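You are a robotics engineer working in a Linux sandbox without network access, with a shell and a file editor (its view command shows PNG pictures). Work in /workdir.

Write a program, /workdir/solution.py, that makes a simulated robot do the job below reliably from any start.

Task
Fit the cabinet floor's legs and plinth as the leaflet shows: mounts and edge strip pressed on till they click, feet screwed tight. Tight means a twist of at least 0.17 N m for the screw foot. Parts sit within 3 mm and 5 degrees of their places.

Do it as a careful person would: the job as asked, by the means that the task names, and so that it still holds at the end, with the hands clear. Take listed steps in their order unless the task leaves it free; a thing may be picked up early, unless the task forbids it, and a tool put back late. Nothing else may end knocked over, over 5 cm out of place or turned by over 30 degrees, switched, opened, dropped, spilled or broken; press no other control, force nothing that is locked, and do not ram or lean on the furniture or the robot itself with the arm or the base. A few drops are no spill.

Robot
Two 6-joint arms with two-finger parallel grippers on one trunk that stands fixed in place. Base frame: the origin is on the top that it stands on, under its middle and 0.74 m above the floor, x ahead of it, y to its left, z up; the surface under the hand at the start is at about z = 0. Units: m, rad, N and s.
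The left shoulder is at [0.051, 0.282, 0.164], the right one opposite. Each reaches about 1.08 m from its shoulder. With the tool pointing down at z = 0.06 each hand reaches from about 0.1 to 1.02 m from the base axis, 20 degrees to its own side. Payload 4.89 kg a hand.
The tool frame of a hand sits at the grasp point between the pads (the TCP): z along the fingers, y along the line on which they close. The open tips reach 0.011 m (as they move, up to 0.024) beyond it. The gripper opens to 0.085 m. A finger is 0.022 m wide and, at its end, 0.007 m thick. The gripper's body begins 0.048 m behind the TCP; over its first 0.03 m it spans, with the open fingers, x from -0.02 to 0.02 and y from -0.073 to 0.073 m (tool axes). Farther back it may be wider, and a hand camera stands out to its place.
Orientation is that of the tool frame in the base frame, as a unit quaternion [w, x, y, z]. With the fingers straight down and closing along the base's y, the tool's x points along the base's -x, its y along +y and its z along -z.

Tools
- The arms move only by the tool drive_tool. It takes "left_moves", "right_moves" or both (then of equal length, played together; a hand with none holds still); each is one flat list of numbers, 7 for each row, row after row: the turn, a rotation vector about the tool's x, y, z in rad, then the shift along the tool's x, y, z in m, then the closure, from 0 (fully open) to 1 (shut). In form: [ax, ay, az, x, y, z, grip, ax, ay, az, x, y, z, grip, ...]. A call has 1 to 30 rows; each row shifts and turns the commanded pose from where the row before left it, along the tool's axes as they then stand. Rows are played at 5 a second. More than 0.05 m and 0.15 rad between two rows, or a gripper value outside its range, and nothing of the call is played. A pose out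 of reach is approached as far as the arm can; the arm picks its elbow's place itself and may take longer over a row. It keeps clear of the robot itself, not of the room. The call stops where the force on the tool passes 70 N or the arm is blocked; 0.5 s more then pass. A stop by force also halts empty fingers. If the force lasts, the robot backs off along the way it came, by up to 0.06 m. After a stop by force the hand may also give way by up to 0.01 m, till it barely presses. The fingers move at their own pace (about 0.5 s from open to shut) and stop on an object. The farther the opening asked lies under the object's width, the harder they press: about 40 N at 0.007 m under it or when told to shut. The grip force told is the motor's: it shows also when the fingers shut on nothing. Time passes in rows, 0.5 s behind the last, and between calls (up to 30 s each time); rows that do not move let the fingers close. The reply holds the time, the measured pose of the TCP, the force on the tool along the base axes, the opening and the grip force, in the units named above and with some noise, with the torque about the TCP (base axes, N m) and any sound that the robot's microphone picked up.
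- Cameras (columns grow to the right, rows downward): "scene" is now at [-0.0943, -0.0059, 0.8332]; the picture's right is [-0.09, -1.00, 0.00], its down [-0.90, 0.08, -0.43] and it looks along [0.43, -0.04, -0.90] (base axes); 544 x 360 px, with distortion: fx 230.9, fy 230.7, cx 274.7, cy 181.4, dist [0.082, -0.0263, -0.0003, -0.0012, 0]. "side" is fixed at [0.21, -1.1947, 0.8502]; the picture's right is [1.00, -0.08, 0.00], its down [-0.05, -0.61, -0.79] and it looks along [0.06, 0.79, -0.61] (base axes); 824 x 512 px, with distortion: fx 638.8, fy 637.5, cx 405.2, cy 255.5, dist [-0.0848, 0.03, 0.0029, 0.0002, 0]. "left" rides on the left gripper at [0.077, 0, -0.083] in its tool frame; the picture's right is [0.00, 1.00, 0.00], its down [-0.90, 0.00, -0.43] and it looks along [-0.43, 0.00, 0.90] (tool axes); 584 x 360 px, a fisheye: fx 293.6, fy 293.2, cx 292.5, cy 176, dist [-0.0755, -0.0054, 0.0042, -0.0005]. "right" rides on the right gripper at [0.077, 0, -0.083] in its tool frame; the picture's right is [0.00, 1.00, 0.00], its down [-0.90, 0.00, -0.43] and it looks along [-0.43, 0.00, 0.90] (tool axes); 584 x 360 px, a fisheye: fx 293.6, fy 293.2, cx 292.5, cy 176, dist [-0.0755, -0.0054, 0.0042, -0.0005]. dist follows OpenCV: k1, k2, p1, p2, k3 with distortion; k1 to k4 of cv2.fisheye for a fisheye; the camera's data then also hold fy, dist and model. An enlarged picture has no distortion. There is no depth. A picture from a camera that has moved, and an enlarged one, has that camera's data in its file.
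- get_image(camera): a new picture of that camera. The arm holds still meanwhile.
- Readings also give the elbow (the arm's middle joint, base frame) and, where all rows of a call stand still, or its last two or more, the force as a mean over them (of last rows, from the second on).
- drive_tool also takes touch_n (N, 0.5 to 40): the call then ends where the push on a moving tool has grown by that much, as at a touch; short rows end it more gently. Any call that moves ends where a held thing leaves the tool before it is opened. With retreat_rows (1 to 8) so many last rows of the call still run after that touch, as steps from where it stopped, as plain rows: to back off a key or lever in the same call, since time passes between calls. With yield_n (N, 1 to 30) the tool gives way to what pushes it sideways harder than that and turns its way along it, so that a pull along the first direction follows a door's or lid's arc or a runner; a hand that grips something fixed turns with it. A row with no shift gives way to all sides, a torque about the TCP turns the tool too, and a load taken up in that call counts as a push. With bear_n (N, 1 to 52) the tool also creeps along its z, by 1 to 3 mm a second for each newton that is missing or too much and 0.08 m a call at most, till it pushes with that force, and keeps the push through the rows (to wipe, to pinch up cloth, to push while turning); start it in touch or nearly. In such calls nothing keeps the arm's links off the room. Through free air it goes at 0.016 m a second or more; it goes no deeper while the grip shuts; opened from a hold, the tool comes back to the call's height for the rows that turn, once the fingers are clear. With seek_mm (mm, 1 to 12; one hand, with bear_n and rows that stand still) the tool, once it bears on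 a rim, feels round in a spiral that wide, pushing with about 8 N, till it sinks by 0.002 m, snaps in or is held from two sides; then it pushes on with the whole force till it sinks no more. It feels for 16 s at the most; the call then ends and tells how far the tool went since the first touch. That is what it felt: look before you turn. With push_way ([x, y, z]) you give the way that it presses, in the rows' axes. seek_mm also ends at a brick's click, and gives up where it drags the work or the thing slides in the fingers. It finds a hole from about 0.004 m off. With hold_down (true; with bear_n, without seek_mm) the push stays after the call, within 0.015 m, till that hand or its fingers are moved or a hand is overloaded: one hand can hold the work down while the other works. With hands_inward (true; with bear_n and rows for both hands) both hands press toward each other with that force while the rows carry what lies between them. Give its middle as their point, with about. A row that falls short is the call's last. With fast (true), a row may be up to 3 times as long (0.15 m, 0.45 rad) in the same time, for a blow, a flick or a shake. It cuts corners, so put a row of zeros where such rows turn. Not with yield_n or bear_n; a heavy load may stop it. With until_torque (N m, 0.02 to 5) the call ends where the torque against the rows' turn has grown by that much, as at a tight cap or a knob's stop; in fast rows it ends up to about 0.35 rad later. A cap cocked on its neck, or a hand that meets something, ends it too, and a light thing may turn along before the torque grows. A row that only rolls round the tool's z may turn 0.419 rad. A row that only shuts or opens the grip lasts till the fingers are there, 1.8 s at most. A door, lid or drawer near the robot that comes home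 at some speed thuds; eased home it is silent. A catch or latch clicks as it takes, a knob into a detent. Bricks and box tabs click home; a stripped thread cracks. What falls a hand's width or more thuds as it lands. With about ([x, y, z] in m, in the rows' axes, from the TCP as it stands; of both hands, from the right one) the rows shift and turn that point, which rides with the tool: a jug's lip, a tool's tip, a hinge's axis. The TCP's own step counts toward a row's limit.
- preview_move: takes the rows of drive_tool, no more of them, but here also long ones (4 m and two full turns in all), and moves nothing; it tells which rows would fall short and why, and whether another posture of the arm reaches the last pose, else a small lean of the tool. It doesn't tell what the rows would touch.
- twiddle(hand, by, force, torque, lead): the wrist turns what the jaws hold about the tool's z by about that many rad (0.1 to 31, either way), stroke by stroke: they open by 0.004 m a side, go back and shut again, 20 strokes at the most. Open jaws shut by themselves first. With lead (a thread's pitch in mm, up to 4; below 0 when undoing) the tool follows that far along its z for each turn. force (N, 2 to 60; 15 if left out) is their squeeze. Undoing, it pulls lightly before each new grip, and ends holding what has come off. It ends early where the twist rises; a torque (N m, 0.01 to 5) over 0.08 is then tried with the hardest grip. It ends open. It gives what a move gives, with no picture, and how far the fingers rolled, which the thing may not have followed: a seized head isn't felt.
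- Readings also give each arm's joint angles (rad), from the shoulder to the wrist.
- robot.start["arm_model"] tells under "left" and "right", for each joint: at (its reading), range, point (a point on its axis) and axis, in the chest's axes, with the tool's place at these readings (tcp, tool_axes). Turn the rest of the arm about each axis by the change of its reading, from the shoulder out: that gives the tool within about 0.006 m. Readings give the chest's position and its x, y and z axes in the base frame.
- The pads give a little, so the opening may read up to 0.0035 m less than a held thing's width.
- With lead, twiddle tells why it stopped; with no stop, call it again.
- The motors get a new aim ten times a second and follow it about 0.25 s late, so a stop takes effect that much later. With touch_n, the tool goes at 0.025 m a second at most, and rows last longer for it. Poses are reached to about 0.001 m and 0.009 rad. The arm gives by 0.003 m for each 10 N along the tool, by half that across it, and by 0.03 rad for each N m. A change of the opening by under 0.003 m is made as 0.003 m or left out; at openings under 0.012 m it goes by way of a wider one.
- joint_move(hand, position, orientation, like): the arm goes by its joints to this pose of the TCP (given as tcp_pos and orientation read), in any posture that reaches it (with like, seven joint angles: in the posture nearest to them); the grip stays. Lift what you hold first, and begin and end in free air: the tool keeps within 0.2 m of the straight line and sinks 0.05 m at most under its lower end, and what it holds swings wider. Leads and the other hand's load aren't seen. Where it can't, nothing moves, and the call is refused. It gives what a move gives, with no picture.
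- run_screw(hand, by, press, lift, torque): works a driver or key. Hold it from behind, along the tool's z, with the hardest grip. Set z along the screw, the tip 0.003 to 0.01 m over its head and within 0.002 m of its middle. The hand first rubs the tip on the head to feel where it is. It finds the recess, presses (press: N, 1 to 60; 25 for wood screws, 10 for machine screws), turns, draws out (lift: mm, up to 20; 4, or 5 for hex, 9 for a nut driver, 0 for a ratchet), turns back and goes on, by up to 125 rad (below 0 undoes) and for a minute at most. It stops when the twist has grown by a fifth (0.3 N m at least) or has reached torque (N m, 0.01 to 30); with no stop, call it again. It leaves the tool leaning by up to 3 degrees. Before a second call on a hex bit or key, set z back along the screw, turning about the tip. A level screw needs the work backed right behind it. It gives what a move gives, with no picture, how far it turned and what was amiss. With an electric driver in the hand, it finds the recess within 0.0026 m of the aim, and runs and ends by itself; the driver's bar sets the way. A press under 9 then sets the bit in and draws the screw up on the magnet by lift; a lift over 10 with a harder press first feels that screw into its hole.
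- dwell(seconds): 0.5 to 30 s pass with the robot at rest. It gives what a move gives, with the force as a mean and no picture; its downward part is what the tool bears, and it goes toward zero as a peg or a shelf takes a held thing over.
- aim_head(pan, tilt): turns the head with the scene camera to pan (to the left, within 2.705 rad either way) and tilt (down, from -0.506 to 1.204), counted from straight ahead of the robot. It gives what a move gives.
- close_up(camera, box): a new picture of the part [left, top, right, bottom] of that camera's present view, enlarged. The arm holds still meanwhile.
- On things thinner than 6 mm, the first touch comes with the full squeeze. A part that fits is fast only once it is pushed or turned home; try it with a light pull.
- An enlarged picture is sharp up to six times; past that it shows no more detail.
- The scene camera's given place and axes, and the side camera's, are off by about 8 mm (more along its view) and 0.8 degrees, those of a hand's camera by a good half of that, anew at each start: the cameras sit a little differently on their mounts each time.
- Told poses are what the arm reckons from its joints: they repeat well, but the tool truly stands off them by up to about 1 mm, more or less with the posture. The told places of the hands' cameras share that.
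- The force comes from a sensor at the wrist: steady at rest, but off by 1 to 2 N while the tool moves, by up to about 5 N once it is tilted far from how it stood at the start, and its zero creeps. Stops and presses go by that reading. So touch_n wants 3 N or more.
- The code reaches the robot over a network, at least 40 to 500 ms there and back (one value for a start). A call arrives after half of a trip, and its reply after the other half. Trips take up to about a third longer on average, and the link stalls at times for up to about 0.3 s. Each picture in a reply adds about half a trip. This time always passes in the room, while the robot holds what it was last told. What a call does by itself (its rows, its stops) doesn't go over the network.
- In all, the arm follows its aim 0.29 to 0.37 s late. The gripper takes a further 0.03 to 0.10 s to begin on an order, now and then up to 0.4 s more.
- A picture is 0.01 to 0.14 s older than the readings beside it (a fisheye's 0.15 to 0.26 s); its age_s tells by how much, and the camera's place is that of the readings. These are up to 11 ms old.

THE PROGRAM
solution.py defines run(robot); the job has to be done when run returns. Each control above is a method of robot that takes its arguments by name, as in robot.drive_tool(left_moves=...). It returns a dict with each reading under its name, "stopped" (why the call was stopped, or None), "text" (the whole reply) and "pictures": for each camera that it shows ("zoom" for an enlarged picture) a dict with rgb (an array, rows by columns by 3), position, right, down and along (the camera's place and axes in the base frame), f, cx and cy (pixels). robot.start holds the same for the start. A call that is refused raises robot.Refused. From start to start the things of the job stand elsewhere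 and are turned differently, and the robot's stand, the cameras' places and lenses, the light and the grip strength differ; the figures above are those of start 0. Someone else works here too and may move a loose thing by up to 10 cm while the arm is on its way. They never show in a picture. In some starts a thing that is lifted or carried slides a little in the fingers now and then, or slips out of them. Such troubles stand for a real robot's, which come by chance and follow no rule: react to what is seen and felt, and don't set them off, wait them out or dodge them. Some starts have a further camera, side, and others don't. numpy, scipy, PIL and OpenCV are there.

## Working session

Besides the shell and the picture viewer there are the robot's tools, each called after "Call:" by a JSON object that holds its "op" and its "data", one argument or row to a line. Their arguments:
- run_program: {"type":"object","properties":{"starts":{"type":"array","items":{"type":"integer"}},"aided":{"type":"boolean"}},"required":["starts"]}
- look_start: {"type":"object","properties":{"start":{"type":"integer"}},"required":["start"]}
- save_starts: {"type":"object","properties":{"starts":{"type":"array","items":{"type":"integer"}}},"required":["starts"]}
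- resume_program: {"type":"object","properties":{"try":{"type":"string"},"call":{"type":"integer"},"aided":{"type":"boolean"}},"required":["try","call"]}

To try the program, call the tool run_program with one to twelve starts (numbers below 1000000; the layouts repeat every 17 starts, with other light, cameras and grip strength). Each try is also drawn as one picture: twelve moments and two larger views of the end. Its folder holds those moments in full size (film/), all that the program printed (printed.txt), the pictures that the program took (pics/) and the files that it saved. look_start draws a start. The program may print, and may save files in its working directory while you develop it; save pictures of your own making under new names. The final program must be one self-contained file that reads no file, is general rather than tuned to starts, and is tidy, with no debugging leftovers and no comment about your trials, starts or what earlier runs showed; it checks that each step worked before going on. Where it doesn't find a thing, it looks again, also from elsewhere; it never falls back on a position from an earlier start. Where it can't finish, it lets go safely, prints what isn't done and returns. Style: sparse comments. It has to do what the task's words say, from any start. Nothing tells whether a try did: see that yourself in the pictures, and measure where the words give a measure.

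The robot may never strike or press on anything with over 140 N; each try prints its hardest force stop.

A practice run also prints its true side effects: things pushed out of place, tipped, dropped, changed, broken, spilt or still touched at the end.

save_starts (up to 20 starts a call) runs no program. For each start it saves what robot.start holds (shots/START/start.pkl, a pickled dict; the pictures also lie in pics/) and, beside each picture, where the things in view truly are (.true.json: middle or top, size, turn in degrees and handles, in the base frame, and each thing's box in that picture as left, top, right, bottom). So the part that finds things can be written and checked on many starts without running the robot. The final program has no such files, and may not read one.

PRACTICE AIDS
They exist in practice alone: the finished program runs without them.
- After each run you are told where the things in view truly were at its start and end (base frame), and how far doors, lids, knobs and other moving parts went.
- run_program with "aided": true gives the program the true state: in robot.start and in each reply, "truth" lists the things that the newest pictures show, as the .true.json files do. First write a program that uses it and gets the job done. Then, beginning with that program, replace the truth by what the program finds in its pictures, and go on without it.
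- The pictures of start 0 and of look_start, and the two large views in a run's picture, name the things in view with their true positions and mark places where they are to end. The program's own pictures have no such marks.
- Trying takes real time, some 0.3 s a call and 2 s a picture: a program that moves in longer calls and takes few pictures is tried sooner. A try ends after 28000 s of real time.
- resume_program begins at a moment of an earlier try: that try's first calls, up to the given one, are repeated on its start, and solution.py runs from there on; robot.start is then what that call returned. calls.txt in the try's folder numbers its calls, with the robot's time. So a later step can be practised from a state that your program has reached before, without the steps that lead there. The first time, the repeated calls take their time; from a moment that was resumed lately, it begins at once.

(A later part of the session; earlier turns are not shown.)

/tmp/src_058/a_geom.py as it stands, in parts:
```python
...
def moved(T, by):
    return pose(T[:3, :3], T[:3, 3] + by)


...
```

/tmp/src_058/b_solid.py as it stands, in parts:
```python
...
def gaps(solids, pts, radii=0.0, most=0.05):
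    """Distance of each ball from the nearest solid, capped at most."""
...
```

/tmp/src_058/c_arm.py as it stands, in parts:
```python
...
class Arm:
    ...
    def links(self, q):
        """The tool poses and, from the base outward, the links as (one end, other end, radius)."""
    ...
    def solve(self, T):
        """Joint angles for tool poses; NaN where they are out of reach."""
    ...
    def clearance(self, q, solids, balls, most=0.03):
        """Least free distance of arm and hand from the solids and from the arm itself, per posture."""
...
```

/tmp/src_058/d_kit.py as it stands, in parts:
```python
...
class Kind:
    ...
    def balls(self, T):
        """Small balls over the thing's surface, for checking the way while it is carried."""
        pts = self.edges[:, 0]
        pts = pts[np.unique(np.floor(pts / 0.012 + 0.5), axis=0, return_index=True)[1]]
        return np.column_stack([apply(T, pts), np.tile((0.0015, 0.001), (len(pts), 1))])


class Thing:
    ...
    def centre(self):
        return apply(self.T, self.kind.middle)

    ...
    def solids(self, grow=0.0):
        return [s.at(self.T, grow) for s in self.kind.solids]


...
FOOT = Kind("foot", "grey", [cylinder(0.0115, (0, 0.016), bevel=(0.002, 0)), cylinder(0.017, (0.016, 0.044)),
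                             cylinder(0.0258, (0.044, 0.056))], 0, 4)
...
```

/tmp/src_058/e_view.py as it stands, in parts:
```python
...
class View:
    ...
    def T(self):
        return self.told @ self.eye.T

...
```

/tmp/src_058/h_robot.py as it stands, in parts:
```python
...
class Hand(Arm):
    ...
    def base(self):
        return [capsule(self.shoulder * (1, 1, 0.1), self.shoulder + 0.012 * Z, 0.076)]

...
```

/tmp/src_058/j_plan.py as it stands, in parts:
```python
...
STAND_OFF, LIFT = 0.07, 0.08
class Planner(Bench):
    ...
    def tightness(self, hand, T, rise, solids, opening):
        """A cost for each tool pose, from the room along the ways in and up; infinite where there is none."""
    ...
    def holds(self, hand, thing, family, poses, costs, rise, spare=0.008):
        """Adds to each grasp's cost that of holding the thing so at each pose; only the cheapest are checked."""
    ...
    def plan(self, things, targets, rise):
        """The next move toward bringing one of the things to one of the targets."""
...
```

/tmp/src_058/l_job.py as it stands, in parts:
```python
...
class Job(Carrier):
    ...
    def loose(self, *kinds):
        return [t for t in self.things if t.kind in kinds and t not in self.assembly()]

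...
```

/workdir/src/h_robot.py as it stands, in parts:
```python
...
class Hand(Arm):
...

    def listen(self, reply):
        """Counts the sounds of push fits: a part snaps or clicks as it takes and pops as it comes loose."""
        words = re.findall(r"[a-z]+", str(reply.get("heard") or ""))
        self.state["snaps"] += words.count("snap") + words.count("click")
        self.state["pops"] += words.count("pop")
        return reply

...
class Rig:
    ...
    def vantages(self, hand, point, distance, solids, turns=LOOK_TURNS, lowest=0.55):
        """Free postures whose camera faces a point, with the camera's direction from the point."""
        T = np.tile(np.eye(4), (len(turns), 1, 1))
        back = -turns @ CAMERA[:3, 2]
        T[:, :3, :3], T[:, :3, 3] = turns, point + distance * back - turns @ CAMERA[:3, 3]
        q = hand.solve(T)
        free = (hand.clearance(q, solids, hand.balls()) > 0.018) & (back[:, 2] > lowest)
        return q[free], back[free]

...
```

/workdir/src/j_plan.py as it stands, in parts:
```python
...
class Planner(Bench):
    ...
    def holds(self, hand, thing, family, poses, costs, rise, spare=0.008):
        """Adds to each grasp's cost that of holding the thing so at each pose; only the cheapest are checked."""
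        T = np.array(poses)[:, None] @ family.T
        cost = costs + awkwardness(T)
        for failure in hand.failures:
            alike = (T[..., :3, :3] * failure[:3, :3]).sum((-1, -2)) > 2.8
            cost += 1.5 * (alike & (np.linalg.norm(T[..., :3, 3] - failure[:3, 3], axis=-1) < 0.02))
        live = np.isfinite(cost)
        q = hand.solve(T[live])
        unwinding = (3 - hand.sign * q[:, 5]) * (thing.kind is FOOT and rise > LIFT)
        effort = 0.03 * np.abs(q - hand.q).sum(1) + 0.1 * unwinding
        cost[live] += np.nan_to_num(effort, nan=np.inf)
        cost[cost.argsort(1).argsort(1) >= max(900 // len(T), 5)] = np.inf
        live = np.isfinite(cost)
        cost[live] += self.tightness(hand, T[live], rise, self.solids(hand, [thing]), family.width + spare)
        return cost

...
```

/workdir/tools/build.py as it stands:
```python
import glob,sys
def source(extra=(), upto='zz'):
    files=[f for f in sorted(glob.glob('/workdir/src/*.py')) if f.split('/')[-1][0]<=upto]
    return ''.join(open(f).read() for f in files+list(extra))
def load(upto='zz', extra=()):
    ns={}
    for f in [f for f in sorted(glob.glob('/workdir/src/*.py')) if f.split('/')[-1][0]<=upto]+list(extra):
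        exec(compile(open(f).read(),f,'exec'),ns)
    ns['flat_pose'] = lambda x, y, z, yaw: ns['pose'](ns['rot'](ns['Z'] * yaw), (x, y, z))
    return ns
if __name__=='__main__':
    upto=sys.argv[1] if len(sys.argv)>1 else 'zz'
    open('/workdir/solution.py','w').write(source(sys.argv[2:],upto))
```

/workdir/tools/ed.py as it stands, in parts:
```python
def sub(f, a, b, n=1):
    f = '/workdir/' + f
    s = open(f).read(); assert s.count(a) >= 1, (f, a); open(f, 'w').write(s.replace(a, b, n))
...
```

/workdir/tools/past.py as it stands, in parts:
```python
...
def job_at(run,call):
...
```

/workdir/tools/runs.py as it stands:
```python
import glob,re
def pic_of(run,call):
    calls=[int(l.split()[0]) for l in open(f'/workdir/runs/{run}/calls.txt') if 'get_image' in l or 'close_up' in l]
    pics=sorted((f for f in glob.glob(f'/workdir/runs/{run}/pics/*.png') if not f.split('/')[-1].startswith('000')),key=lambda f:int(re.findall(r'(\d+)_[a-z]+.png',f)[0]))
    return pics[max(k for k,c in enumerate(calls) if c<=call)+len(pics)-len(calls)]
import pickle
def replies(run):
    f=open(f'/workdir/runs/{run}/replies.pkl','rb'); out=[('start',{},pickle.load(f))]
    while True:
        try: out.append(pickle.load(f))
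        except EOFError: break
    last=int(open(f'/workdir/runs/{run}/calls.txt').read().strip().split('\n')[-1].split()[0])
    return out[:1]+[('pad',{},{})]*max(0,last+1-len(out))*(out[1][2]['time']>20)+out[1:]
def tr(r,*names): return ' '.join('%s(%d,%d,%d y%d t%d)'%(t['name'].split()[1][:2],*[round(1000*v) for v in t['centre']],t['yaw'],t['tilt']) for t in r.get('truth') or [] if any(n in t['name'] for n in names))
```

View /workdir/runs/058_start131/film.png

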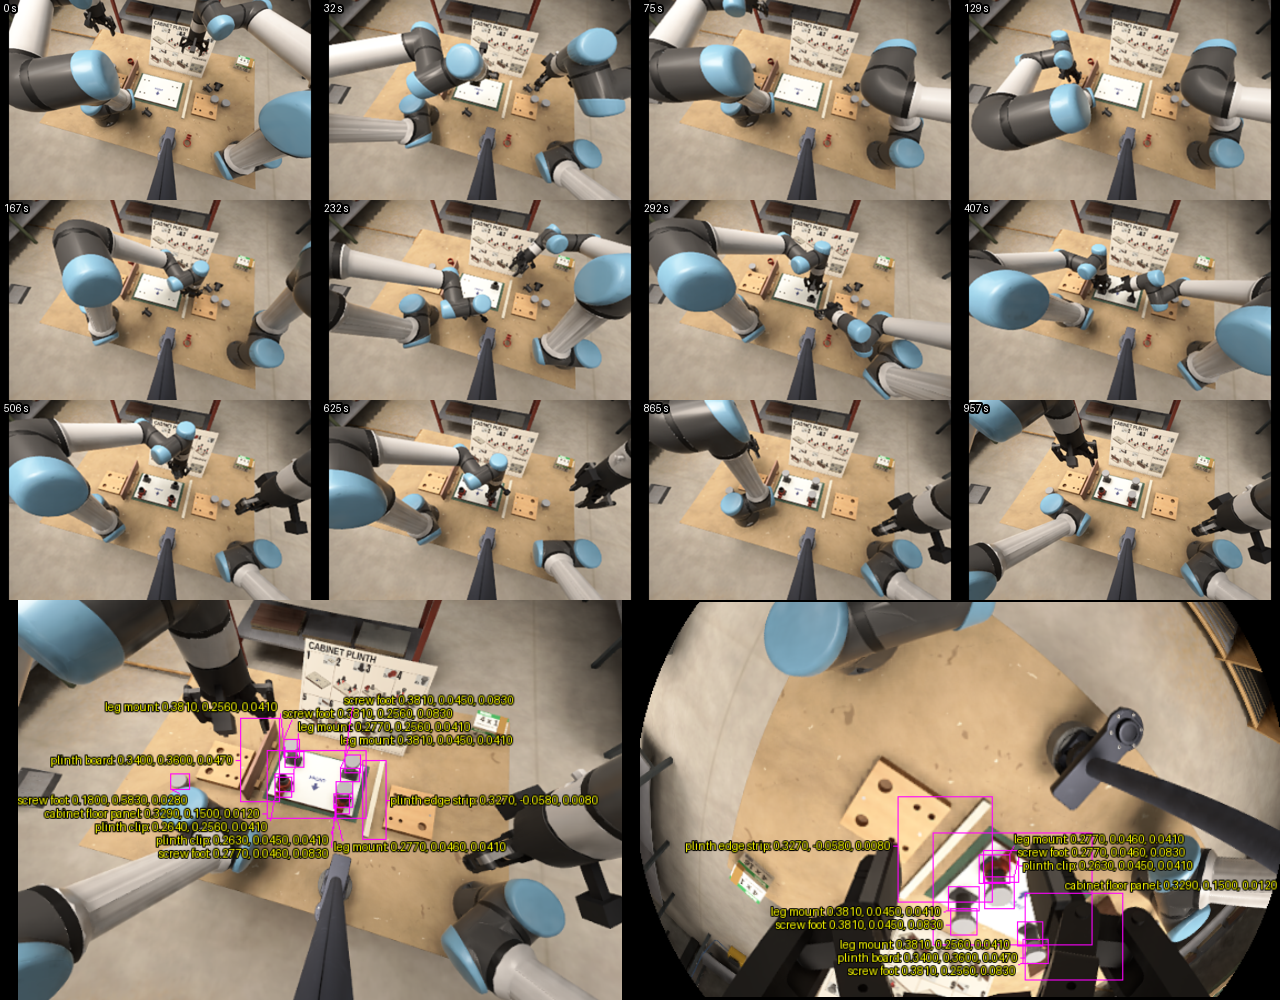

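```bash
cd /workdir && sed -n 200,570p src/l_job.py; grep -n "widest\|low\[0\]" src/*.py
```

```text
    def cap(self, hand, slot):
        """A strip that stays high rests on the board with its side; one that sinks half way, with its end wall."""
        self.lower(hand, slot, slot.entry - 0.004)
        if self.sink(hand, slot, 0.0025, yield_n=2) > 0.007:
            hand.press(12, -self.up, seek_mm=4)
            self.sink(hand, slot, 0.0025, yield_n=2)
        if self.height(hand, slot) > 0.0025:
            return False
        self.bear_on_strip(hand, [32])
        hand.hold = inv(hand.T) @ moved(hand.T @ hand.hold, -self.up * self.height(hand, slot))
        return True

    def slide_on(self, hand, slot):
        if self.lower(hand, slot, -0.001) > 0.002 and self.sink(hand, slot, 0.002) > slot.entry - 0.004:
            hand.press(12, -self.up, seek_mm=3)
        if 0.002 < self.height(hand, slot) < slot.entry - 0.004:
            self.sink(hand, slot, 0.002)
        hand.relax()
        return self.height(hand, slot) < 0.003

    def drop_in(self, hand, slot):
        """A foot is let go just above its thread, which would jerk the mount loose if the foot were held."""
        return self.lower(hand, slot, 0.0138, 4) < 0.0148

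    def seat(self, hand, slot, target):
        engage = {MOUNT: self.click_in, CLIP: self.slide_on, FOOT: self.drop_in, BOARD: self.slide_on, STRIP: self.cap}
        for _ in range(3):
            self.line_up(hand, slot, target)
            if engage[slot.kind](hand, slot):
                break
            hand.relax()
            hand.leave()
            if slot.kind is STRIP:
                self.track_plinth([hand.other])
        else:
            raise Setback(f"a {slot.kind.name} did not go in")
        slot.part, slot.done, hand.load = hand.load, slot.kind is not FOOT, None
        if slot.kind is FOOT:
            slot.place, slot.turned = shift(z=0.012) @ slot.place, 0.0
        if slot.kind is STRIP and self.unsnapped() <= 0:
            self.straighten(hand)
        else:
            hand.relax()
        self.withdraw(hand)

    def withdraw(self, hand):
        self.arrange()
        self.let_go(hand)
        self.track([hand.picture()])

    # ------------------------------------------------------------ the plinth

    def bear_on_strip(self, hand, forces):
        """Pushes the strip toward the bases of the mounts; a push straight down would lever them out."""
        snaps, aim = self.state["snaps"], (0, SEATS[0][1] - 0.017, 0)
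        way = unit(apply(self.panel.T, aim) - apply(self.panel.T @ self.strip.place, (0, 0, 0.015)))
        for force in forces:
            if self.state["snaps"] == snaps:
                hand.press(force, way, 8, yield_n=2)
        if self.state["snaps"] > snaps:
            self.strip.pops = self.state["pops"]
        hand.press(2, -self.up, 8, yield_n=2)

    def press_strip(self):
        """Presses the strip home with the fingertips; if it has never clicked, it is taken off and put on anew."""
        self.track_plinth(self.hands)
        slot = self.strip
        tips = Grasps(STRIP, 0, [((x, 0, 0.019), a, 0, 0, 12 * abs(x)) for x in (0, 0.03, -0.03) for a in (0, 90)])
        hand, T = self.reach(slot.part, tips, [slot.part.T])
        if hand.feel(moved(T, -0.01 * Z), 4, 0.003):
            self.bear_on_strip(hand, [12, 32, 42])
        hand.leave()
        if slot.pops is None and self.unsnapped() > 0:
            self.track_plinth(self.hands)
            hand, target = self.grip_strip(), slot.part.T
            hand.load, hand.origin, slot.part, slot.done = slot.part, self.homes[STRIP], None, False
            hand.leave()
            self.track_plinth([hand.other])
            self.seat(hand, slot, target)

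    def grip_strip(self):
        strip = self.strip.part
        move = self.moves(strip, [strip.T], LIFT, True)[0]
        if not move:
            raise NoWay("there is no room to grip the plinth")
        hand, T = move.hand, strip.T @ move.grasp @ shift(z=0.004)
        hand.opening = move.opening
        self.go(hand, T @ shift(z=-STAND_OFF), [T])
        self.close_on(hand, strip, T, move.width)
        return hand

    def straighten(self, hand):
        """Draws the gripped plinth outward until the clips' rings bear on the mounts, and eases its weight onto
        them there; let go in any other way, it tips the clips."""
        hand.exit = hand.T @ shift(z=-STAND_OFF)
        end = spin(math.pi * ((self.panel.T[:3, 0] @ (hand.T @ hand.hold)[:3, 0]) < 0))
        grasp = shift(z=STRIP_SEAT) @ end @ inv(hand.hold)
        goal = lambda out, lean: self.panel.T @ shift(*PLINTH + (0, -out, 0.0025)) @ pose(rot(X * -lean)) @ grasp
        self.make_room(hand, hand.solve([goal(0, 0), goal(0.003, 0.05)]))
        hand.move(goal(0, 0), 0.001, 3)
        hand.zero()
        hand.move(goal(0.003, 0.05), 0.001)
        hand.move(goal(0.003, 0.025), 0.001, 3)
        down = hand.T[:3, :3].T @ -self.up
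        for _ in range(15):
            if hand.push() @ down < -2.6:
                break
            hand.rows([(0, 0, 0, *0.0004 * down)] + [np.zeros(6)] * 3)

    def true_up(self):
        """Checks, strictly at first, that the plinth stands upright and centred, and grips it again if it does not."""
        self.track_plinth(self.hands)
        off = np.linalg.norm((self.strip.place[:3, 3] - PLINTH - STRIP_SEAT * Z) * (2, 1, 1))
        self.upright = off < 0.003 + 0.0003 * self.regrips and apart(self.board.place, np.eye(4))[1] < 0.032
        if not self.upright:
            self.regrips += 1
            hand = self.grip_strip()
            self.straighten(hand)
            self.withdraw(hand)

    # ------------------------------------------------------------ the feet

    def free_arc(self, hand, foot, T, depth):
        """Postures along the longest tightening stroke about a tool pose that is free down to a depth."""
        rolls = np.linspace(hand.high[5], hand.low[5], 60)[::hand.sign]
        levels = [np.fmax(*hand.solve([moved(T, Z * -down) @ spin(a) for a in (0, 1)])) for down in (0, depth)]
        postures = np.repeat(np.array(levels)[:, None], 60, 1)
        postures[..., 5] = rolls
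        free = (hand.clearance(postures, self.solids(hand, [foot]), hand_balls(0.064)).reshape(2, -1) > 0.004).all(0)
        edges = np.flatnonzero(np.diff(np.r_[0, free, 0])).reshape(-1, 2)
        first, last = max(edges, key=lambda e: e[1] - e[0], default=(0, 0))
        return postures[0, first:last]

    def hover(self, foot, depth, turning):
        """Brings a hand straight above a foot in its mount; returns it, its free stroke and its grip on the head."""
        grasp = self.grasps[FOOT][0].T[0]
        arcs = [(self.free_arc(hand, foot, foot.T @ grasp, depth), hand) for hand in self.hands]
        arc, hand = max(arcs, key=lambda a: len(a[0]) - 2 * np.abs(a[0][:1] - a[1].q)[:, :3].sum())
        if len(arc) < (8 if turning else 1):
            raise NoWay("there is no room to grip a foot")
        postures = arc[1:-1:6] if turning else arc[len(arc) // 2:][:1]
        grasp = inv(foot.T) @ hand.tool(postures[0])
        hand.opening = 0.066
        self.go(hand, foot.T @ grasp @ shift(z=-0.055), [hand.tool(q) for q in postures])
        if not self.track([hand.picture()]):
            raise Setback("the panel was not where it had been")
        return hand, arc, foot.T @ grasp

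    def screw(self, slot):
        """A foot that has not been turned yet counts as loose until it is felt in its mount."""
        foot, fresh = slot.part, slot.turned == 0
        hand, arc, T = self.hover(foot, 0.015, True)
        slot.part = None if fresh else foot
        self.close_on(hand, foot, T, HEAD)
        slot.part = foot
        while not self.stroke(hand, slot, hand.sign * (hand.q[5] - arc[-1, 5])):
            if slot.turned > 24:
                slot.part = None if fresh and T[2, 3] - hand.T[2, 3] < 0.003 else foot
                raise Setback("a foot turns without getting tight")
            spring = hand.push() * GIVE * Z
            hand.grip(0.064)
            hand.rows([(0, 0, 0, *spring)])
            hand.roll(hand.sign * (hand.q[5] - arc[0, 5]), rest=1)
            hand.grip(HEAD - SQUEEZE)
        slot.place, slot.done = shift(z=0.034 - slot.place[2, 3]) @ slot.place, True
        self.withdraw(hand)

    def stroke(self, hand, slot, angle):
        """Turns the gripped foot by up to an angle, slowly near the end of its thread; tells whether it is tight.
        The push is kept until the fingers open, so that the mount cannot rise."""
        angle = min(angle, max(24.1 - slot.turned, 0.5))
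        fast = float(np.clip(17.0 - slot.turned, 0, max(angle, 0)))
        for part, step, force in (fast, 0.25, 8), (angle - fast, 0.08, 10):
            if part > 0.05:
                before = hand.q[5]
                stopped = hand.roll(part, step, bear_n=force, until_torque=0.16)
                slot.turned += hand.sign * (before - hand.q[5])
                if stopped and self.tighten(hand):
                    return True
        return False

    def tighten(self, hand):
        twists = []
        for _ in range(7):
            hand.roll(0.04, 0.02, 2, bear_n=10)
            twists.append(hand.twist())
            if len(twists) > 2 and np.mean(twists[-3:]) > TIGHT:
                return True
        return False

    def unsnapped(self):
        fitted = sum(slot.done for slot in self.slots if slot.kind in (MOUNT, STRIP))
        return fitted - self.state["snaps"] + self.state["pops"]

    def relatch(self, slot):
        """A mount that has popped takes again once the fingers, reaching past its foot, lift it and push it home."""
        hand, _, T = self.hover(slot.part, 0.04, False)
        hand.exit = hand.T
        hand.move(T @ shift(z=-0.01))
        hand.feel(T @ shift(z=0.04), 4)
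        hand.zero()
        hand.grip(HEAD - SQUEEZE)
        hand.move(moved(hand.T, 0.0035 * self.up), 0.001, 3)
        for force in 8, 18, 25, 32:
            if self.unsnapped() > 0 or force < 10:
                hand.press(force, -self.up, 6, yield_n=1)
        hand.press(2, -self.up, 6, yield_n=1)
        slot.pops = self.state["pops"]
        hand.grip(0.07, 2)
        hand.move(T)
        self.withdraw(hand)

    def secure(self, near):
        """Goes over the push fits, the nearest first, until as many have snapped home as there should be."""
        for slot in sorted(self.feet + [self.strip], key=lambda slot: apart(slot.place, near.place)[0]):
            if slot.done and self.unsnapped() > 0 and slot.pops != self.state["pops"]:
                self.press_strip() if slot is self.strip else self.relatch(slot)

    # ------------------------------------------------------------ the order of work

    def carry(self, move, slot):
        if not self.take(move):
            return False
        if move.sequel:
            self.hand_over(move)
            move = move.sequel
        if move.final:
            self.seat(move.hand, slot, move.target)
        else:
            self.set_down(move.hand, move.target)
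        return True

    def next_move(self, slot):
        """The move that brings a part nearer to a slot, or else one that gets another part out of the way."""
        things, rise = self.loose(slot.kind), slot.entry + 0.06
        targets = [self.panel.T @ place for place in slot.places]
        others = self.loose(MOUNT, CLIP, FOOT, STRIP)
        space = np.vstack([slot.kind.balls(moved(targets[0], Z * up))[:, :3] for up in (0, 0.02, 0.04)])
        for thing in others:
            on_panel = self.panel.solids()[0].distance(thing.centre() * (1, 1, 0.3)) < 0
            if on_panel or gaps(thing.solids(), space).min() < 0.005:
                return self.plan([thing], targets, rise) if thing in things else self.detour(thing, [], rise)
        move = self.plan(things, targets, rise)
        places = np.array([t.centre() for t in things] + [targets[0][:3, 3]])
        for thing in sorted(others, key=lambda t: gaps(t.solids(), places, most=0.3).min())[:0 if move else 6]:
            self.things.remove(thing)
            helps = thing not in things and self.plan(things, targets, rise)
            self.things.append(thing)
            move = helps and self.detour(thing, [], rise)
            if move:
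                break
        return move

    def free_strip(self):
        """Moves the strip early if the board, once it is fitted, would make it hard to pick up."""
        board = Thing(BOARD, self.panel.T @ self.board.place @ pose(rot(X * 0.12), (0, -0.004, 0)))
        targets, rise = [board.T @ shift(z=STRIP_SEAT) @ spin(turn) for turn in (0, math.pi)], self.strip.entry + 0.06
        for _ in range(3):
            strip = self.locate(STRIP)[0]
            self.things.append(board)
            costs = [move.cost for move in self.moves(strip, targets, rise, True) if move]
            self.things.remove(board)
            move = min(costs, default=9) > 2.6 and self.detour(strip, targets, rise, [board])
            if not move or self.carry(move, self.strip):
                break

    def locate(self, kind):
        """The loose things of a kind, once whatever has gone missing or may have been disturbed has been looked at."""
        if not self.loose(kind) and not self.lost:
            self.lost.append((kind, self.panel.centre()))
        for _ in range(12):
            doubted = [t for t in self.loose(MOUNT, CLIP, FOOT, *LONG) if t.doubted]
            if self.lost:
                self.search(*self.lost.pop())
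            elif doubted:
                self.review(doubted[0], [])
        if not self.loose(kind):
            raise Setback(f"a {kind.name} was not found")
        return self.loose(kind)

    def advance(self, slot):
        """Makes one move toward filling a slot."""
        if not slot.part:
            things = self.locate(slot.kind)
            move = self.next_move(slot)
            if not move:
                for thing in things:
                    thing.doubted = True
                raise NoWay(f"no way was found to move a {slot.kind.name}")
            self.carry(move, slot)
        if slot.part and not slot.done:
            self.screw(slot)

    def persist(self, action, finished=None, tries=3):
        """Repeats an action, recovering from setbacks, until it has led to its end or else has run through once."""
        for _ in range(tries):
            if finished and finished():
                break
            try:
                self.recover()
                action()
                if not finished:
                    break
            except self.hitches as hitch:
                print(f"Setback: {hitch}")

    def fill(self, slot):
        """Fits a part, and does so again if the check has taken it off."""
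        for _ in range(3):
            self.persist(lambda: self.advance(slot), lambda: slot.done, 10)
            if not slot.done:
                return False
            self.check(slot)
            if slot.done:
                return True
        return False

    def check(self, slot):
        """Makes good what the last step may have disturbed."""
        for _ in range(3 if self.strip.done else 1):
            self.persist(lambda: self.secure(slot), lambda: self.unsnapped() <= 0)
            if self.strip.done:
                self.upright = False
                self.persist(self.true_up, lambda: self.upright, 7)
            elif self.board.done:
                self.persist(lambda: self.track_plinth(self.hands))
            if self.unsnapped() <= 0:
                break

    def work(self):
        self.persist(self.survey)
        for step in self.steps if self.homes else []:
            if not self.board.done:
                self.persist(self.level_panel)
            if self.board in step:
                self.persist(self.free_strip)
            away = lambda slot: min(np.linalg.norm((self.panel.T @ slot.place)[:3, 3] - h.shoulder) for h in self.hands)
            if not all(self.fill(slot) for slot in sorted(step, key=away, reverse=True)):
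                return

    def finish(self):
        """Folds the arms up; a thing for which no free place is found is lowered where it is."""
        self.persist(self.recover)
        for hand in self.hands:
            if hand.load:
                hand.zero()
                hand.feel(moved(hand.T, -Z * hand.T[2, 3]), 4)
                self.let_go(hand)
        for hand in self.hands:
            self.persist(lambda: self.park(hand))

    def faults(self):
        faults = [f"a {slot.kind.name} is not fitted" for slot in self.slots if not slot.done]
        faults += ["a mount or the strip has not clicked home"] * (self.unsnapped() > 0)
        return faults + ["the plinth does not stand true"] * (self.strip.done and not self.upright)


def run(robot):
    job = Job(robot)
    for part in job.work, job.finish:
        try:
            part()
        except job.hitches as hitch:
            print(f"Stopped: {hitch}")
    print("Not done: " + "; ".join(job.faults()) if job.faults() else "All parts are fitted.")
src/b_solid.py:68:    widest = span.max()
src/b_solid.py:71:        if (c - e - widest > high).any() or (c + e + widest < low).any():
src/c_arm.py:48:        self.widest = self.low[0]
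src/h_robot.py:192:        parks = parks[(room > 0.025) & (parks[:, 0] >= hand.low[0])]
src/i_survey.py:72:            hand.low[0] = hand.widest if self.of(BOARD) else min(hand.q[0] - 0.05, -0.3)
```

```bash
cd /workdir && cat > exp/w1.py <<'EOF'
import sys; sys.path[:0]=['/workdir/tools']
from past import *
np.set_printoptions(precision=3,suppress=True,linewidth=170)
s=job_at('058_start131',418)
foot=s.loose(FOOT)[0]; foot.T=moved(foot.T,np.array([0.1793,0.5839,0])-foot.T[:3,3]*(1,1,0))
slot=[k for k in s.feet if not k.part][0]
targets=[s.panel.T@p for p in slot.places]
m=s.plan([foot],targets,0.1)
h=m.hand
print(m.cost,h.side,h.solve(foot.T@m.grasp),h.solve(m.target@m.grasp))
for h in s.hands:
  q=np.array([(t,-0.7,1.75,1.05,math.pi/2,0) for t in np.arange(-2.8,2.81,0.1)])
  print(h.side,np.round(1000*h.clearance(q,s.solids(h),h.balls())).astype(int))
h=s.hands[0]
for fam in s.grasps[FOOT]:
  for h in s.hands:
    c=s.holds(h,foot,fam,[foot.T],fam.cost,LIFT)[0]; q=h.solve(foot.T@fam.T); ok=np.isfinite(c)
    print(h.side,fam.width,ok.sum(),np.histogram(q[ok,0],np.arange(-2.9,2.9,0.2))[0])
EOF
OMP_NUM_THREADS=1 python exp/w1.py
```

```text
2.020373342712837 left [[-1.537 -0.441  2.648  1.953  1.652 -0.294]] [[-0.156 -0.777  2.684  1.978  1.322  1.861]]
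left [ 30  30  30  30  30  30  30  30  30  30  30  30  30  30  -5  -9 -11 -10  -9  -9 -11  -3  14  30  30  30  30  30  30  30  30  30  30  30  30  30  30  30  30  30  30  30
  30  30  30  30  30  30  30  30  30  30  30  30  30  30  30]
right [ 30  30  30  30  30  30  30  30  30  30  30  30  30  30  27  21  22  13   2  -9 -11  -3  13  30  30  30  30  30  30  30  30  30  30  30  30  30  30  30  30  30  30  30
  30  30  30  30  30  30  30  30  30  30  30  30  30  30  30]
left 0.0516 34 [ 0  0  0  0  4 15 14  0  0  0  1  0  0  0  0  0  0  0  0  0  0  0  0  0  0  0  0  0]
right 0.0516 0 [0 0 0 0 0 0 0 0 0 0 0 0 0 0 0 0 0 0 0 0 0 0 0 0 0 0 0 0]
left 0.034 0 [0 0 0 0 0 0 0 0 0 0 0 0 0 0 0 0 0 0 0 0 0 0 0 0 0 0 0 0]
right 0.034 0 [0 0 0 0 0 0 0 0 0 0 0 0 0 0 0 0 0 0 0 0 0 0 0 0 0 0 0 0]
left 0.012 0 [0 0 0 0 0 0 0 0 0 0 0 0 0 0 0 0 0 0 0 0 0 0 0 0 0 0 0 0]
right 0.012 0 [0 0 0 0 0 0 0 0 0 0 0 0 0 0 0 0 0 0 0 0 0 0 0 0 0 0 0 0]
```

```bash
cd /workdir && cat src/d_kit.py | sed -n 1,97p; sed -n 55,77p src/b_solid.py; sed -n 60,147p src/i_survey.py
```

```text
# ---------------------------------------------------------------- the kit and its surroundings

class Kind:
    """A shape with its colour, the turn after which it looks the same, and how many there are."""

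    def __init__(self, name, colour, solids, period, count=1, sides=None):
        self.name, self.colour, self.solids, self.period, self.count = name, colour, solids, period, count
        self.sides = sides or colour
        self.corners = [s.corners() for s in solids]
        pts = np.vstack(self.corners)
        self.middle = (pts.min(0) + pts.max(0)) / 2
        self.radius = np.linalg.norm(pts - self.middle, axis=1).max()
        self.edges = np.vstack([s.edges(0.0015 if self.radius < 0.1 else 0.003) for s in solids])
        self.rests = [self.resting(np.eye(3))]
        self.stable = list(self.rests)

    def resting(self, R, level=0.0):
        """The pose, centred over the origin, in which the thing touches a level surface."""
        T = pose(R, -R @ self.middle)
        return moved(T, Z * (level - apply(T, np.vstack(self.corners))[:, 2].min()))

    def balls(self, T):
        """Small balls over the thing's surface, for checking the way while it is carried."""
        pts = self.edges[:, 0]
        pts = pts[np.unique(np.floor(pts / 0.012 + 0.5), axis=0, return_index=True)[1]]
        return np.column_stack([apply(T, pts), np.tile((0.0015, 0.001), (len(pts), 1))])


class Thing:
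    def __init__(self, kind, T, score=0.0):
        self.kind, self.T, self.views, self.score, self.backing = kind, T, [], score, 0.0
        self.doubted = False

    def centre(self):
        return apply(self.T, self.kind.middle)

    def bottom(self):
        return apply(self.T, np.vstack(self.kind.corners))[:, 2].min()

    def solids(self, grow=0.0):
        return [s.at(self.T, grow) for s in self.kind.solids]


def tipped(degrees, roll=0.0):
    return rot(X * math.radians(degrees)) @ rot(Z * math.radians(roll))


SEATS = [(x, y) for y in (-0.052, 0.052) for x in (-0.105, 0.105)]
HOLES = [(x + side, y, 0.0056) for x, y in SEATS for side in (-0.016, 0.016)]
SOCKETS = [(x, y, r) for x, r in ((-0.0595, 0.0062), (-0.0275, 0.0062), (0.043, 0.0128)) for y in (-0.045, 0.045)]

PANEL = Kind("panel", "white", [box(0.15, 0.1, (-0.018, 0))], 2 * math.pi)
MOUNT = Kind("mount", "dark", [box(0.029, 0.021, (0, 0.0045), 0.008), cylinder(0.017, (0.0045, 0.05), bevel=(0, 0.001))]
             + [cylinder(0.005, (-0.011, 0), x, bevel=(0.0017, 0)) for x in (-0.016, 0.016)], math.pi, 4)
CLIP = Kind("clip", "red", [cylinder(0.022, (0, 0.022)), box(0.012, (-0.0486, -0.018), (0, 0.0035)),
                            box(0.012, (-0.0317, -0.028), (0, 0.03)), box(0.012, (-0.049, -0.0448), (0, 0.03))],
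            2 * math.pi, 2)
FOOT = Kind("foot", "grey", [cylinder(0.0115, (0, 0.016), bevel=(0.002, 0)), cylinder(0.017, (0.016, 0.044)),
                             cylinder(0.0258, (0.044, 0.056))], 0, 4)
BOARD = Kind("board", "brown", [box(0.148, 0.006, (0, 0.078))], math.pi)
STRIP = Kind("strip", "grey", [box(0.1515, 0.00925, (0, 0.015))], math.pi, sides="pale")
BLOCK = Kind("block", "wood", [box(0.079, 0.079, (0, 0.024))], 2 * math.pi, 2)
CARTON = Kind("carton", "grey", [box(0.055, 0.04, (0, 0.06))], math.pi)
LEAFLET = Kind("leaflet", "grey", [box(0.21, 0.002, (0, 0.297)).at(pose(tipped(-27), (0, -0.095, 0.001))),
                                   box(0.21, 0.0965, (0, 0.004))], 2 * math.pi)
RIM = Kind("rim", "brown", [box(0.15, (y, y), (-0.018, 0)) for y in (-0.1, 0.1)]
           + [box((x, x), 0.1, (-0.018, 0)) for x in (-0.15, 0.15)], math.pi)
LONG, PARTS = (BOARD, STRIP), (MOUNT, CLIP, FOOT, BOARD, STRIP)
STAND = [box(0.108, 0.021, (-0.008, 0.02))]
PROP = [box(0.21, (0.02, 0.1), (0, 0.22)), box(0.21, (-0.035, 0.1), (0, 0.11))]

# The ways in which each thing may lie, the usual ones first.
PANEL.rests = [PANEL.resting(np.eye(3), 0.003)]
BOARD.rests = [BOARD.resting(np.eye(3), 0.008)] + [BOARD.resting(tipped(roll)) for roll in (0, 90, 30, -30, 60, -60)]
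STRIP.rests += [STRIP.resting(tipped(roll)) for roll in (90, 180)]
FOOT.rests += [FOOT.resting(tipped(72)), FOOT.resting(tipped(180))]
MOUNT.rests = [MOUNT.resting(tipped(95)), MOUNT.resting(tipped(0), 0.013), MOUNT.resting(tipped(32)),
               MOUNT.resting(tipped(105, 90)), MOUNT.resting(tipped(180)), MOUNT.resting(tipped(90), 0.011)]
CLIP.rests += [CLIP.resting(tipped(*turns)) for turns in ((189, 0), (90, 78.5), (90, -78.5), (93, 0))]
CLIP.stable = [CLIP.rests[0], CLIP.rests[4]]
MOUNT.stable = [MOUNT.rests[0], MOUNT.rests[2]]
FOOT.stable = FOOT.rests + [FOOT.resting(tipped(72, roll)) for roll in range(30, 180, 30)]


def top_edges(kind, holes):
    """The rim of a slab's top and of the holes in it."""
    top, way = kind.corners[0][:, 2].max(), ring(1, 0, 16)
    return np.vstack([kind.edges[kind.edges[:, 0, 2] > top - 1e-6]] + [
        np.stack([r * way + (x, y, top), 0 * way - Z, 0 * way + Z, -way, np.cross(Z, way)], 1) for x, y, r in holes])


# These rims also show against the slab's own side: the panel's brown front and all sides of a block.
PANEL.edges, BLOCK.edges = top_edges(PANEL, HOLES), top_edges(BLOCK, SOCKETS)
PANEL.edges[PANEL.edges[:, 0, 1] < -0.0999, 1] = -Z
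BLOCK.edges[:, 1:3] = Z, -Z
    along = np.subtract(b, a)
    R = frame(along, np.eye(3)[np.argmin(np.abs(along))])
    return Solid(pose(R, np.add(a, b) / 2), (0, 0, np.linalg.norm(along) / 2), grow=r)


def gaps(solids, pts, radii=0.0, most=0.05):
    """Distance of each ball from the nearest solid, capped at most."""
    shape = pts.shape[:-1]
    radii = np.broadcast_to(radii, shape).ravel()
    pts = pts.reshape(-1, 3)
    out = np.full(len(pts), most)
    x, y, z = np.ascontiguousarray(pts.T)
    span, low, high = radii + most, pts.min(0), pts.max(0)
    widest = span.max()
    for s in solids:
        c, e = s.T[:3, 3], s.reach
        if (c - e - widest > high).any() or (c + e + widest < low).any():
            continue
        near = np.flatnonzero(np.abs(y - c[1]) < span + e[1])
        near = near[(np.abs(x[near] - c[0]) < span[near] + e[0]) & (np.abs(z[near] - c[2]) < span[near] + e[2])]
        if len(near):
            out[near] = np.minimum(out[near], s.distance(pts[near]) - radii[near])
    return out.reshape(shape)
            self.look(tried[-1], (0.2 if places else 0.3) + kind.radius, unlike=close)
        self.gather(kind, SURE - 0.1, True)
        return not self.missing(kind)

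    def stake_out(self, low_things_known):
        """Keeps the arms off the stands and off whatever is not known yet; a shoulder that swings outward could
        meet the standing board."""
        self.fixtures = [s.at(t.T) for kind, solids in ((BOARD, STAND), (LEAFLET, PROP))
                         for t in self.of(kind) for s in solids]
        if not low_things_known:
            self.fixtures += [box(2, 2, (0, 0.07))] + [box((0.42, 1), 0.6, (0, 0.28))] * self.missing(LEAFLET)
        for hand in self.hands:
            hand.low[0] = hand.widest if self.of(BOARD) else min(hand.q[0] - 0.05, -0.3)

    def find_big_things(self):
        for least, *places in ((0.8, (0.43, 0.33), (0.25, 0.1)), (0.8, (0.55, 0.12), (0.36, 0.22, 0.6)),
                               (0.62, (0.3, -0.05), (0.55, 0.4))):
            for hand in sorted(self.hands, key=lambda h: -h.sign * h.T[1, 3]):
                for place in places:
                    self.overview(hand, *place)
            self.top = find_bench(self.views)
            for kind, score in (PANEL, 0.62), (BOARD, min(0.62, least - 0.07)), (LEAFLET, least):
                self.gather(kind, score)
            if len(self.things) == 3:
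                break
        if not self.of(PANEL):
            raise Setback("the panel was not found")
        self.panel = self.of(PANEL)[0]
        self.face_front()

    def survey(self):
        self.things, self.views = [], []
        self.stake_out(False)
        for hand in self.hands:
            hand.move(moved(hand.T, Z * max(0.38 - hand.T[2, 3], 0.02)), 0.045, 0)
        self.find_big_things()
        self.stake_out(False)
        for hand in sorted(self.hands, key=lambda h: h.sign * h.T[1, 3]):
            self.circle_panel(hand)
            self.overview(hand, 0.6, 0.45, 0.45)
            self.overview(hand, 0.28, 0.64, 0.45)
        self.calibrate()
        for kind in BOARD, LEAFLET:
            self.gather(kind, 0.55)
        self.things += find_blocks(self.views, self.top, self.things)
        for kind, least in (MOUNT, SURE), (STRIP, SURE), (CLIP, SURE), (FOOT, SURE), (CARTON, 0.5):
            self.gather(kind, least)
        for kind in BOARD, STRIP, MOUNT, CLIP, FOOT:
            self.stake_out(True)
            self.search(kind, looks=4)
        self.homes = {t.kind: t.T for t in self.things}

    def face_front(self):
        """Turns the panel's frame so that the printed arrow points along its -y."""
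        arrow = level_grid((0, -0.032, 0), 0.004, (3, 4)).reshape(-1, 3)
        blue = [sum((v.shows("blue", uv) * v.shows("open", uv)).sum()
                    for v in self.views for uv in [v.project(apply(self.panel.T, arrow * side))]) for side in (1, -1)]
        if blue[1] > blue[0]:
            self.panel.T = self.panel.T @ spin(math.pi)

    def circle_panel(self, hand):
        """Pictures of the panel with the wrist rolled and leaning, which show how the camera sits."""
        centre = self.panel.T[:3, 3]
        places = [centre + (x, y * hand.sign, z) for z in (0.19, 0.24, 0.3)
                  for x, y in ((0, 0), (0.05, 0), (0.05, -0.06))]
        postures = np.repeat(hand.solve([pose(frame(-Z, Y), p) for p in places])[:, None], 15, 1)
        postures[..., 5] = np.linspace(-2.1, 2.1, 15)
        free = hand.clearance(postures.reshape(-1, 6), self.solids(hand), hand.balls()).reshape(-1, 15).min(1) > 0.015
        if free.any():
            postures = postures[free][0][::1 if hand.q[5] < 0 else -1]
            self.travel(hand, postures[0], postures[3::3])
            self.note(hand.picture())
            for _ in range(2):
                hand.roll((postures[0] - postures[7])[5] * hand.sign, rest=2)
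                self.note(hand.picture())
        leaning = LOOK_TURNS[LOOK_TURNS[:, 2, 2] > -0.8]
        for _ in range(1 if free.any() else 3):
            self.look(centre + 0.06 * Z, 0.22, [hand], self.views[-2:], turns=leaning)

    def calibrate(self):
        eyes = [hand.eye for hand in self.hands]
        for reach in 0.014, 0.004:
            fit([self.panel], self.views, self.blockers([self.panel]), LOOSE, reach, eyes=eyes)
            for view in self.views:
                view.mask()
        self.top = find_bench(self.views)
        for board in self.of(BOARD):
            fit([board], facing_views(board, self.views), self.blockers([board]), LOOSE)
```

```bash
cd /workdir && cat > /tmp/e1.py <<'EOF'
import sys; sys.path[:0]=['/workdir/tools']
from ed import *
sub('h_robot','''    def listen(self, reply):''','''    def can_swing(self, q, solids):
        """Whether the shoulder can turn to each posture without its low housing meeting something on the way."""
        turns = np.arange(self.low[0], self.high[0], 0.02)
        centres, _, radius = self.links(np.outer(turns, np.eye(6)[0]))[1][0]
        barred = turns[(gaps(solids, centres, radius, 0.01) < 0.003) & (np.abs(turns - self.q[0]) > 0.1)]
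        return ~((barred - self.q[0]) * (barred - q[:, :1]) < 0).any(1)

    def listen(self, reply):''')
sub('h_robot','''        free = (hand.clearance(q, solids, hand.balls()) > 0.018) & (back[:, 2] > lowest)
''','''        free = (hand.clearance(q, solids, hand.balls()) > 0.018) & (back[:, 2] > lowest) & hand.can_swing(q, solids)
''')
sub('j_plan','''        q = hand.solve(T[live])
        unwinding''','''        q, solids = hand.solve(T[live]), self.solids(hand, [thing])
        q[~hand.can_swing(q, solids)] = np.nan
        unwinding''')
sub('j_plan','''self.tightness(hand, T[live], rise, self.solids(hand, [thing]), family.width + spare)''','''self.tightness(hand, T[live], rise, solids, family.width + spare)''')
EOF
cat tools/ed.py; python /tmp/e1.py; cat > exp/w2.py <<'EOF'
import sys,time; sys.path[:0]=['/workdir/tools']
from past import *
np.set_printoptions(precision=3,suppress=True,linewidth=170)
s=job_at('058_start131',418)
foot=s.loose(FOOT)[0]; T0=foot.T
slot=[k for k in s.feet if not k.part][0]
targets=[s.panel.T@p for p in slot.places]
h=s.hands[0]
turns=np.arange(-2.8,2.8,0.05); print(turns[h.can_swing(np.outer(turns,np.eye(6)[0]),s.solids(h))][[0,-1]])
for y in np.arange(0.68,0.45,-0.03):
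  row=''
  for x in np.arange(0.06,0.28,0.03):
    foot.T=moved(T0,np.array([x,y,0])-T0[:3,3]*(1,1,0))
    if gaps(s.solids(h,[foot])[4:]+h.base(),foot.centre()[None],most=0.2)[0]<0.03: row+='    .    '; continue
    m=s.plan([foot],targets,0.076)
    row+=' %s%s%4.1f  '%(m.hand.side[0],'F' if m.final else 'd',m.cost) if m else '  NONE   '
  print('%.2f'%y,row,flush=True)
EOF
OMP_NUM_THREADS=1 timeout 560 python exp/w2.py
```

```text
def sub(f, a, b, n=1):
    f = '/workdir/' + f
    s = open(f).read(); assert s.count(a) >= 1, (f, a); open(f, 'w').write(s.replace(a, b, n))
def swap(f, name, new, indent='    '):
    """replace a whole def by new text"""
    indent = " " * indent if isinstance(indent, int) else indent; import re
    f = '/workdir/' + f; s = open(f).read()
    m = re.search(r'^%sdef %s\(.*?(?=^\n*(?:%s\S|\S)(?<!\)))' % (indent, name, indent), s, re.S | re.M)
    lines = s.split('\n'); i = next(k for k, l in enumerate(lines) if l.startswith('%sdef %s(' % (indent, name)))
    j = i + 1
    while j < len(lines) and (not lines[j].strip() or lines[j].startswith(indent + ' ')): j += 1
    while not lines[j - 1].strip(): j -= 1
    if not new.strip(): j += 1
    open(f, 'w').write('\n'.join(lines[:i] + (new.strip('\n').split('\n') if new.strip() else []) + lines[j:]))Traceback (most recent call last):
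  File "/tmp/e1.py", line 3, in <module>
    sub('h_robot','''    def listen(self, reply):''','''    def can_swing(self, q, solids):
    ~~~^^^^^^^^^^^^^^^^^^^^^^^^^^^^^^^^^^^^^^^^^^^^^^^^^^^^^^^^^^^^^^^^^^^^^^^^^^^^^^^^^^^^
            """Whether the shoulder can turn to each posture without its low housing meeting something on the way."""
            ^^^^^^^^^^^^^^^^^^^^^^^^^^^^^^^^^^^^^^^^^^^^^^^^^^^^^^^^^^^^^^^^^^^^^^^^^^^^^^^^^^^^^^^^^^^^^^^^^^^^^^^^^
    ...<4 lines>...
    
    
        def listen(self, reply):''')
        ^^^^^^^^^^^^^^^^^^^^^^^^^^^^
  File "/workdir/tools/ed.py", line 3, in sub
    s = open(f).read(); assert s.count(a) >= 1, (f, a); open(f, 'w').write(s.replace(a, b, n))
        ~~~~^^^
FileNotFoundError: [Errno 2] No such file or directory: '/workdir/h_robot'
Traceback (most recent call last):
  File "/workdir/exp/w2.py", line 9, in <module>
    turns=np.arange(-2.8,2.8,0.05); print(turns[h.can_swing(np.outer(turns,np.eye(6)[0]),s.solids(h))][[0,-1]])
                                                ^^^^^^^^^^^
AttributeError: 'Hand' object has no attribute 'can_swing'
```

```bash
cd /workdir && sed -i "s/sub('h_robot'/sub('src\/h_robot.py'/; s/sub('j_plan'/sub('src\/j_plan.py'/" /tmp/e1.py && python /tmp/e1.py && OMP_NUM_THREADS=1 timeout 560 python exp/w2.py
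```

```text
[-0.8   2.75]
0.68   NONE     NONE     NONE     NONE     NONE    lF 5.6   lF 3.3   lF 2.9  
0.65   NONE     NONE     NONE     NONE     NONE    lF 3.3   lF 2.9   lF 2.5  
0.62   NONE     NONE     NONE     NONE     NONE    lF 2.9   lF 2.5   lF 2.5  
0.59   NONE     NONE     NONE     NONE    lF 3.9   lF 2.5   lF 2.5   lF 2.2  
0.56   NONE     NONE     NONE     NONE    lF 3.7      .        .        .    
0.53   NONE     NONE     NONE    lF 3.7   lF 2.5      .        .        .    
0.50     .        .        .     lF 2.8   lF 2.5      .        .        .    
0.47     .        .        .        .     lF 2.5      .        .        .    
```

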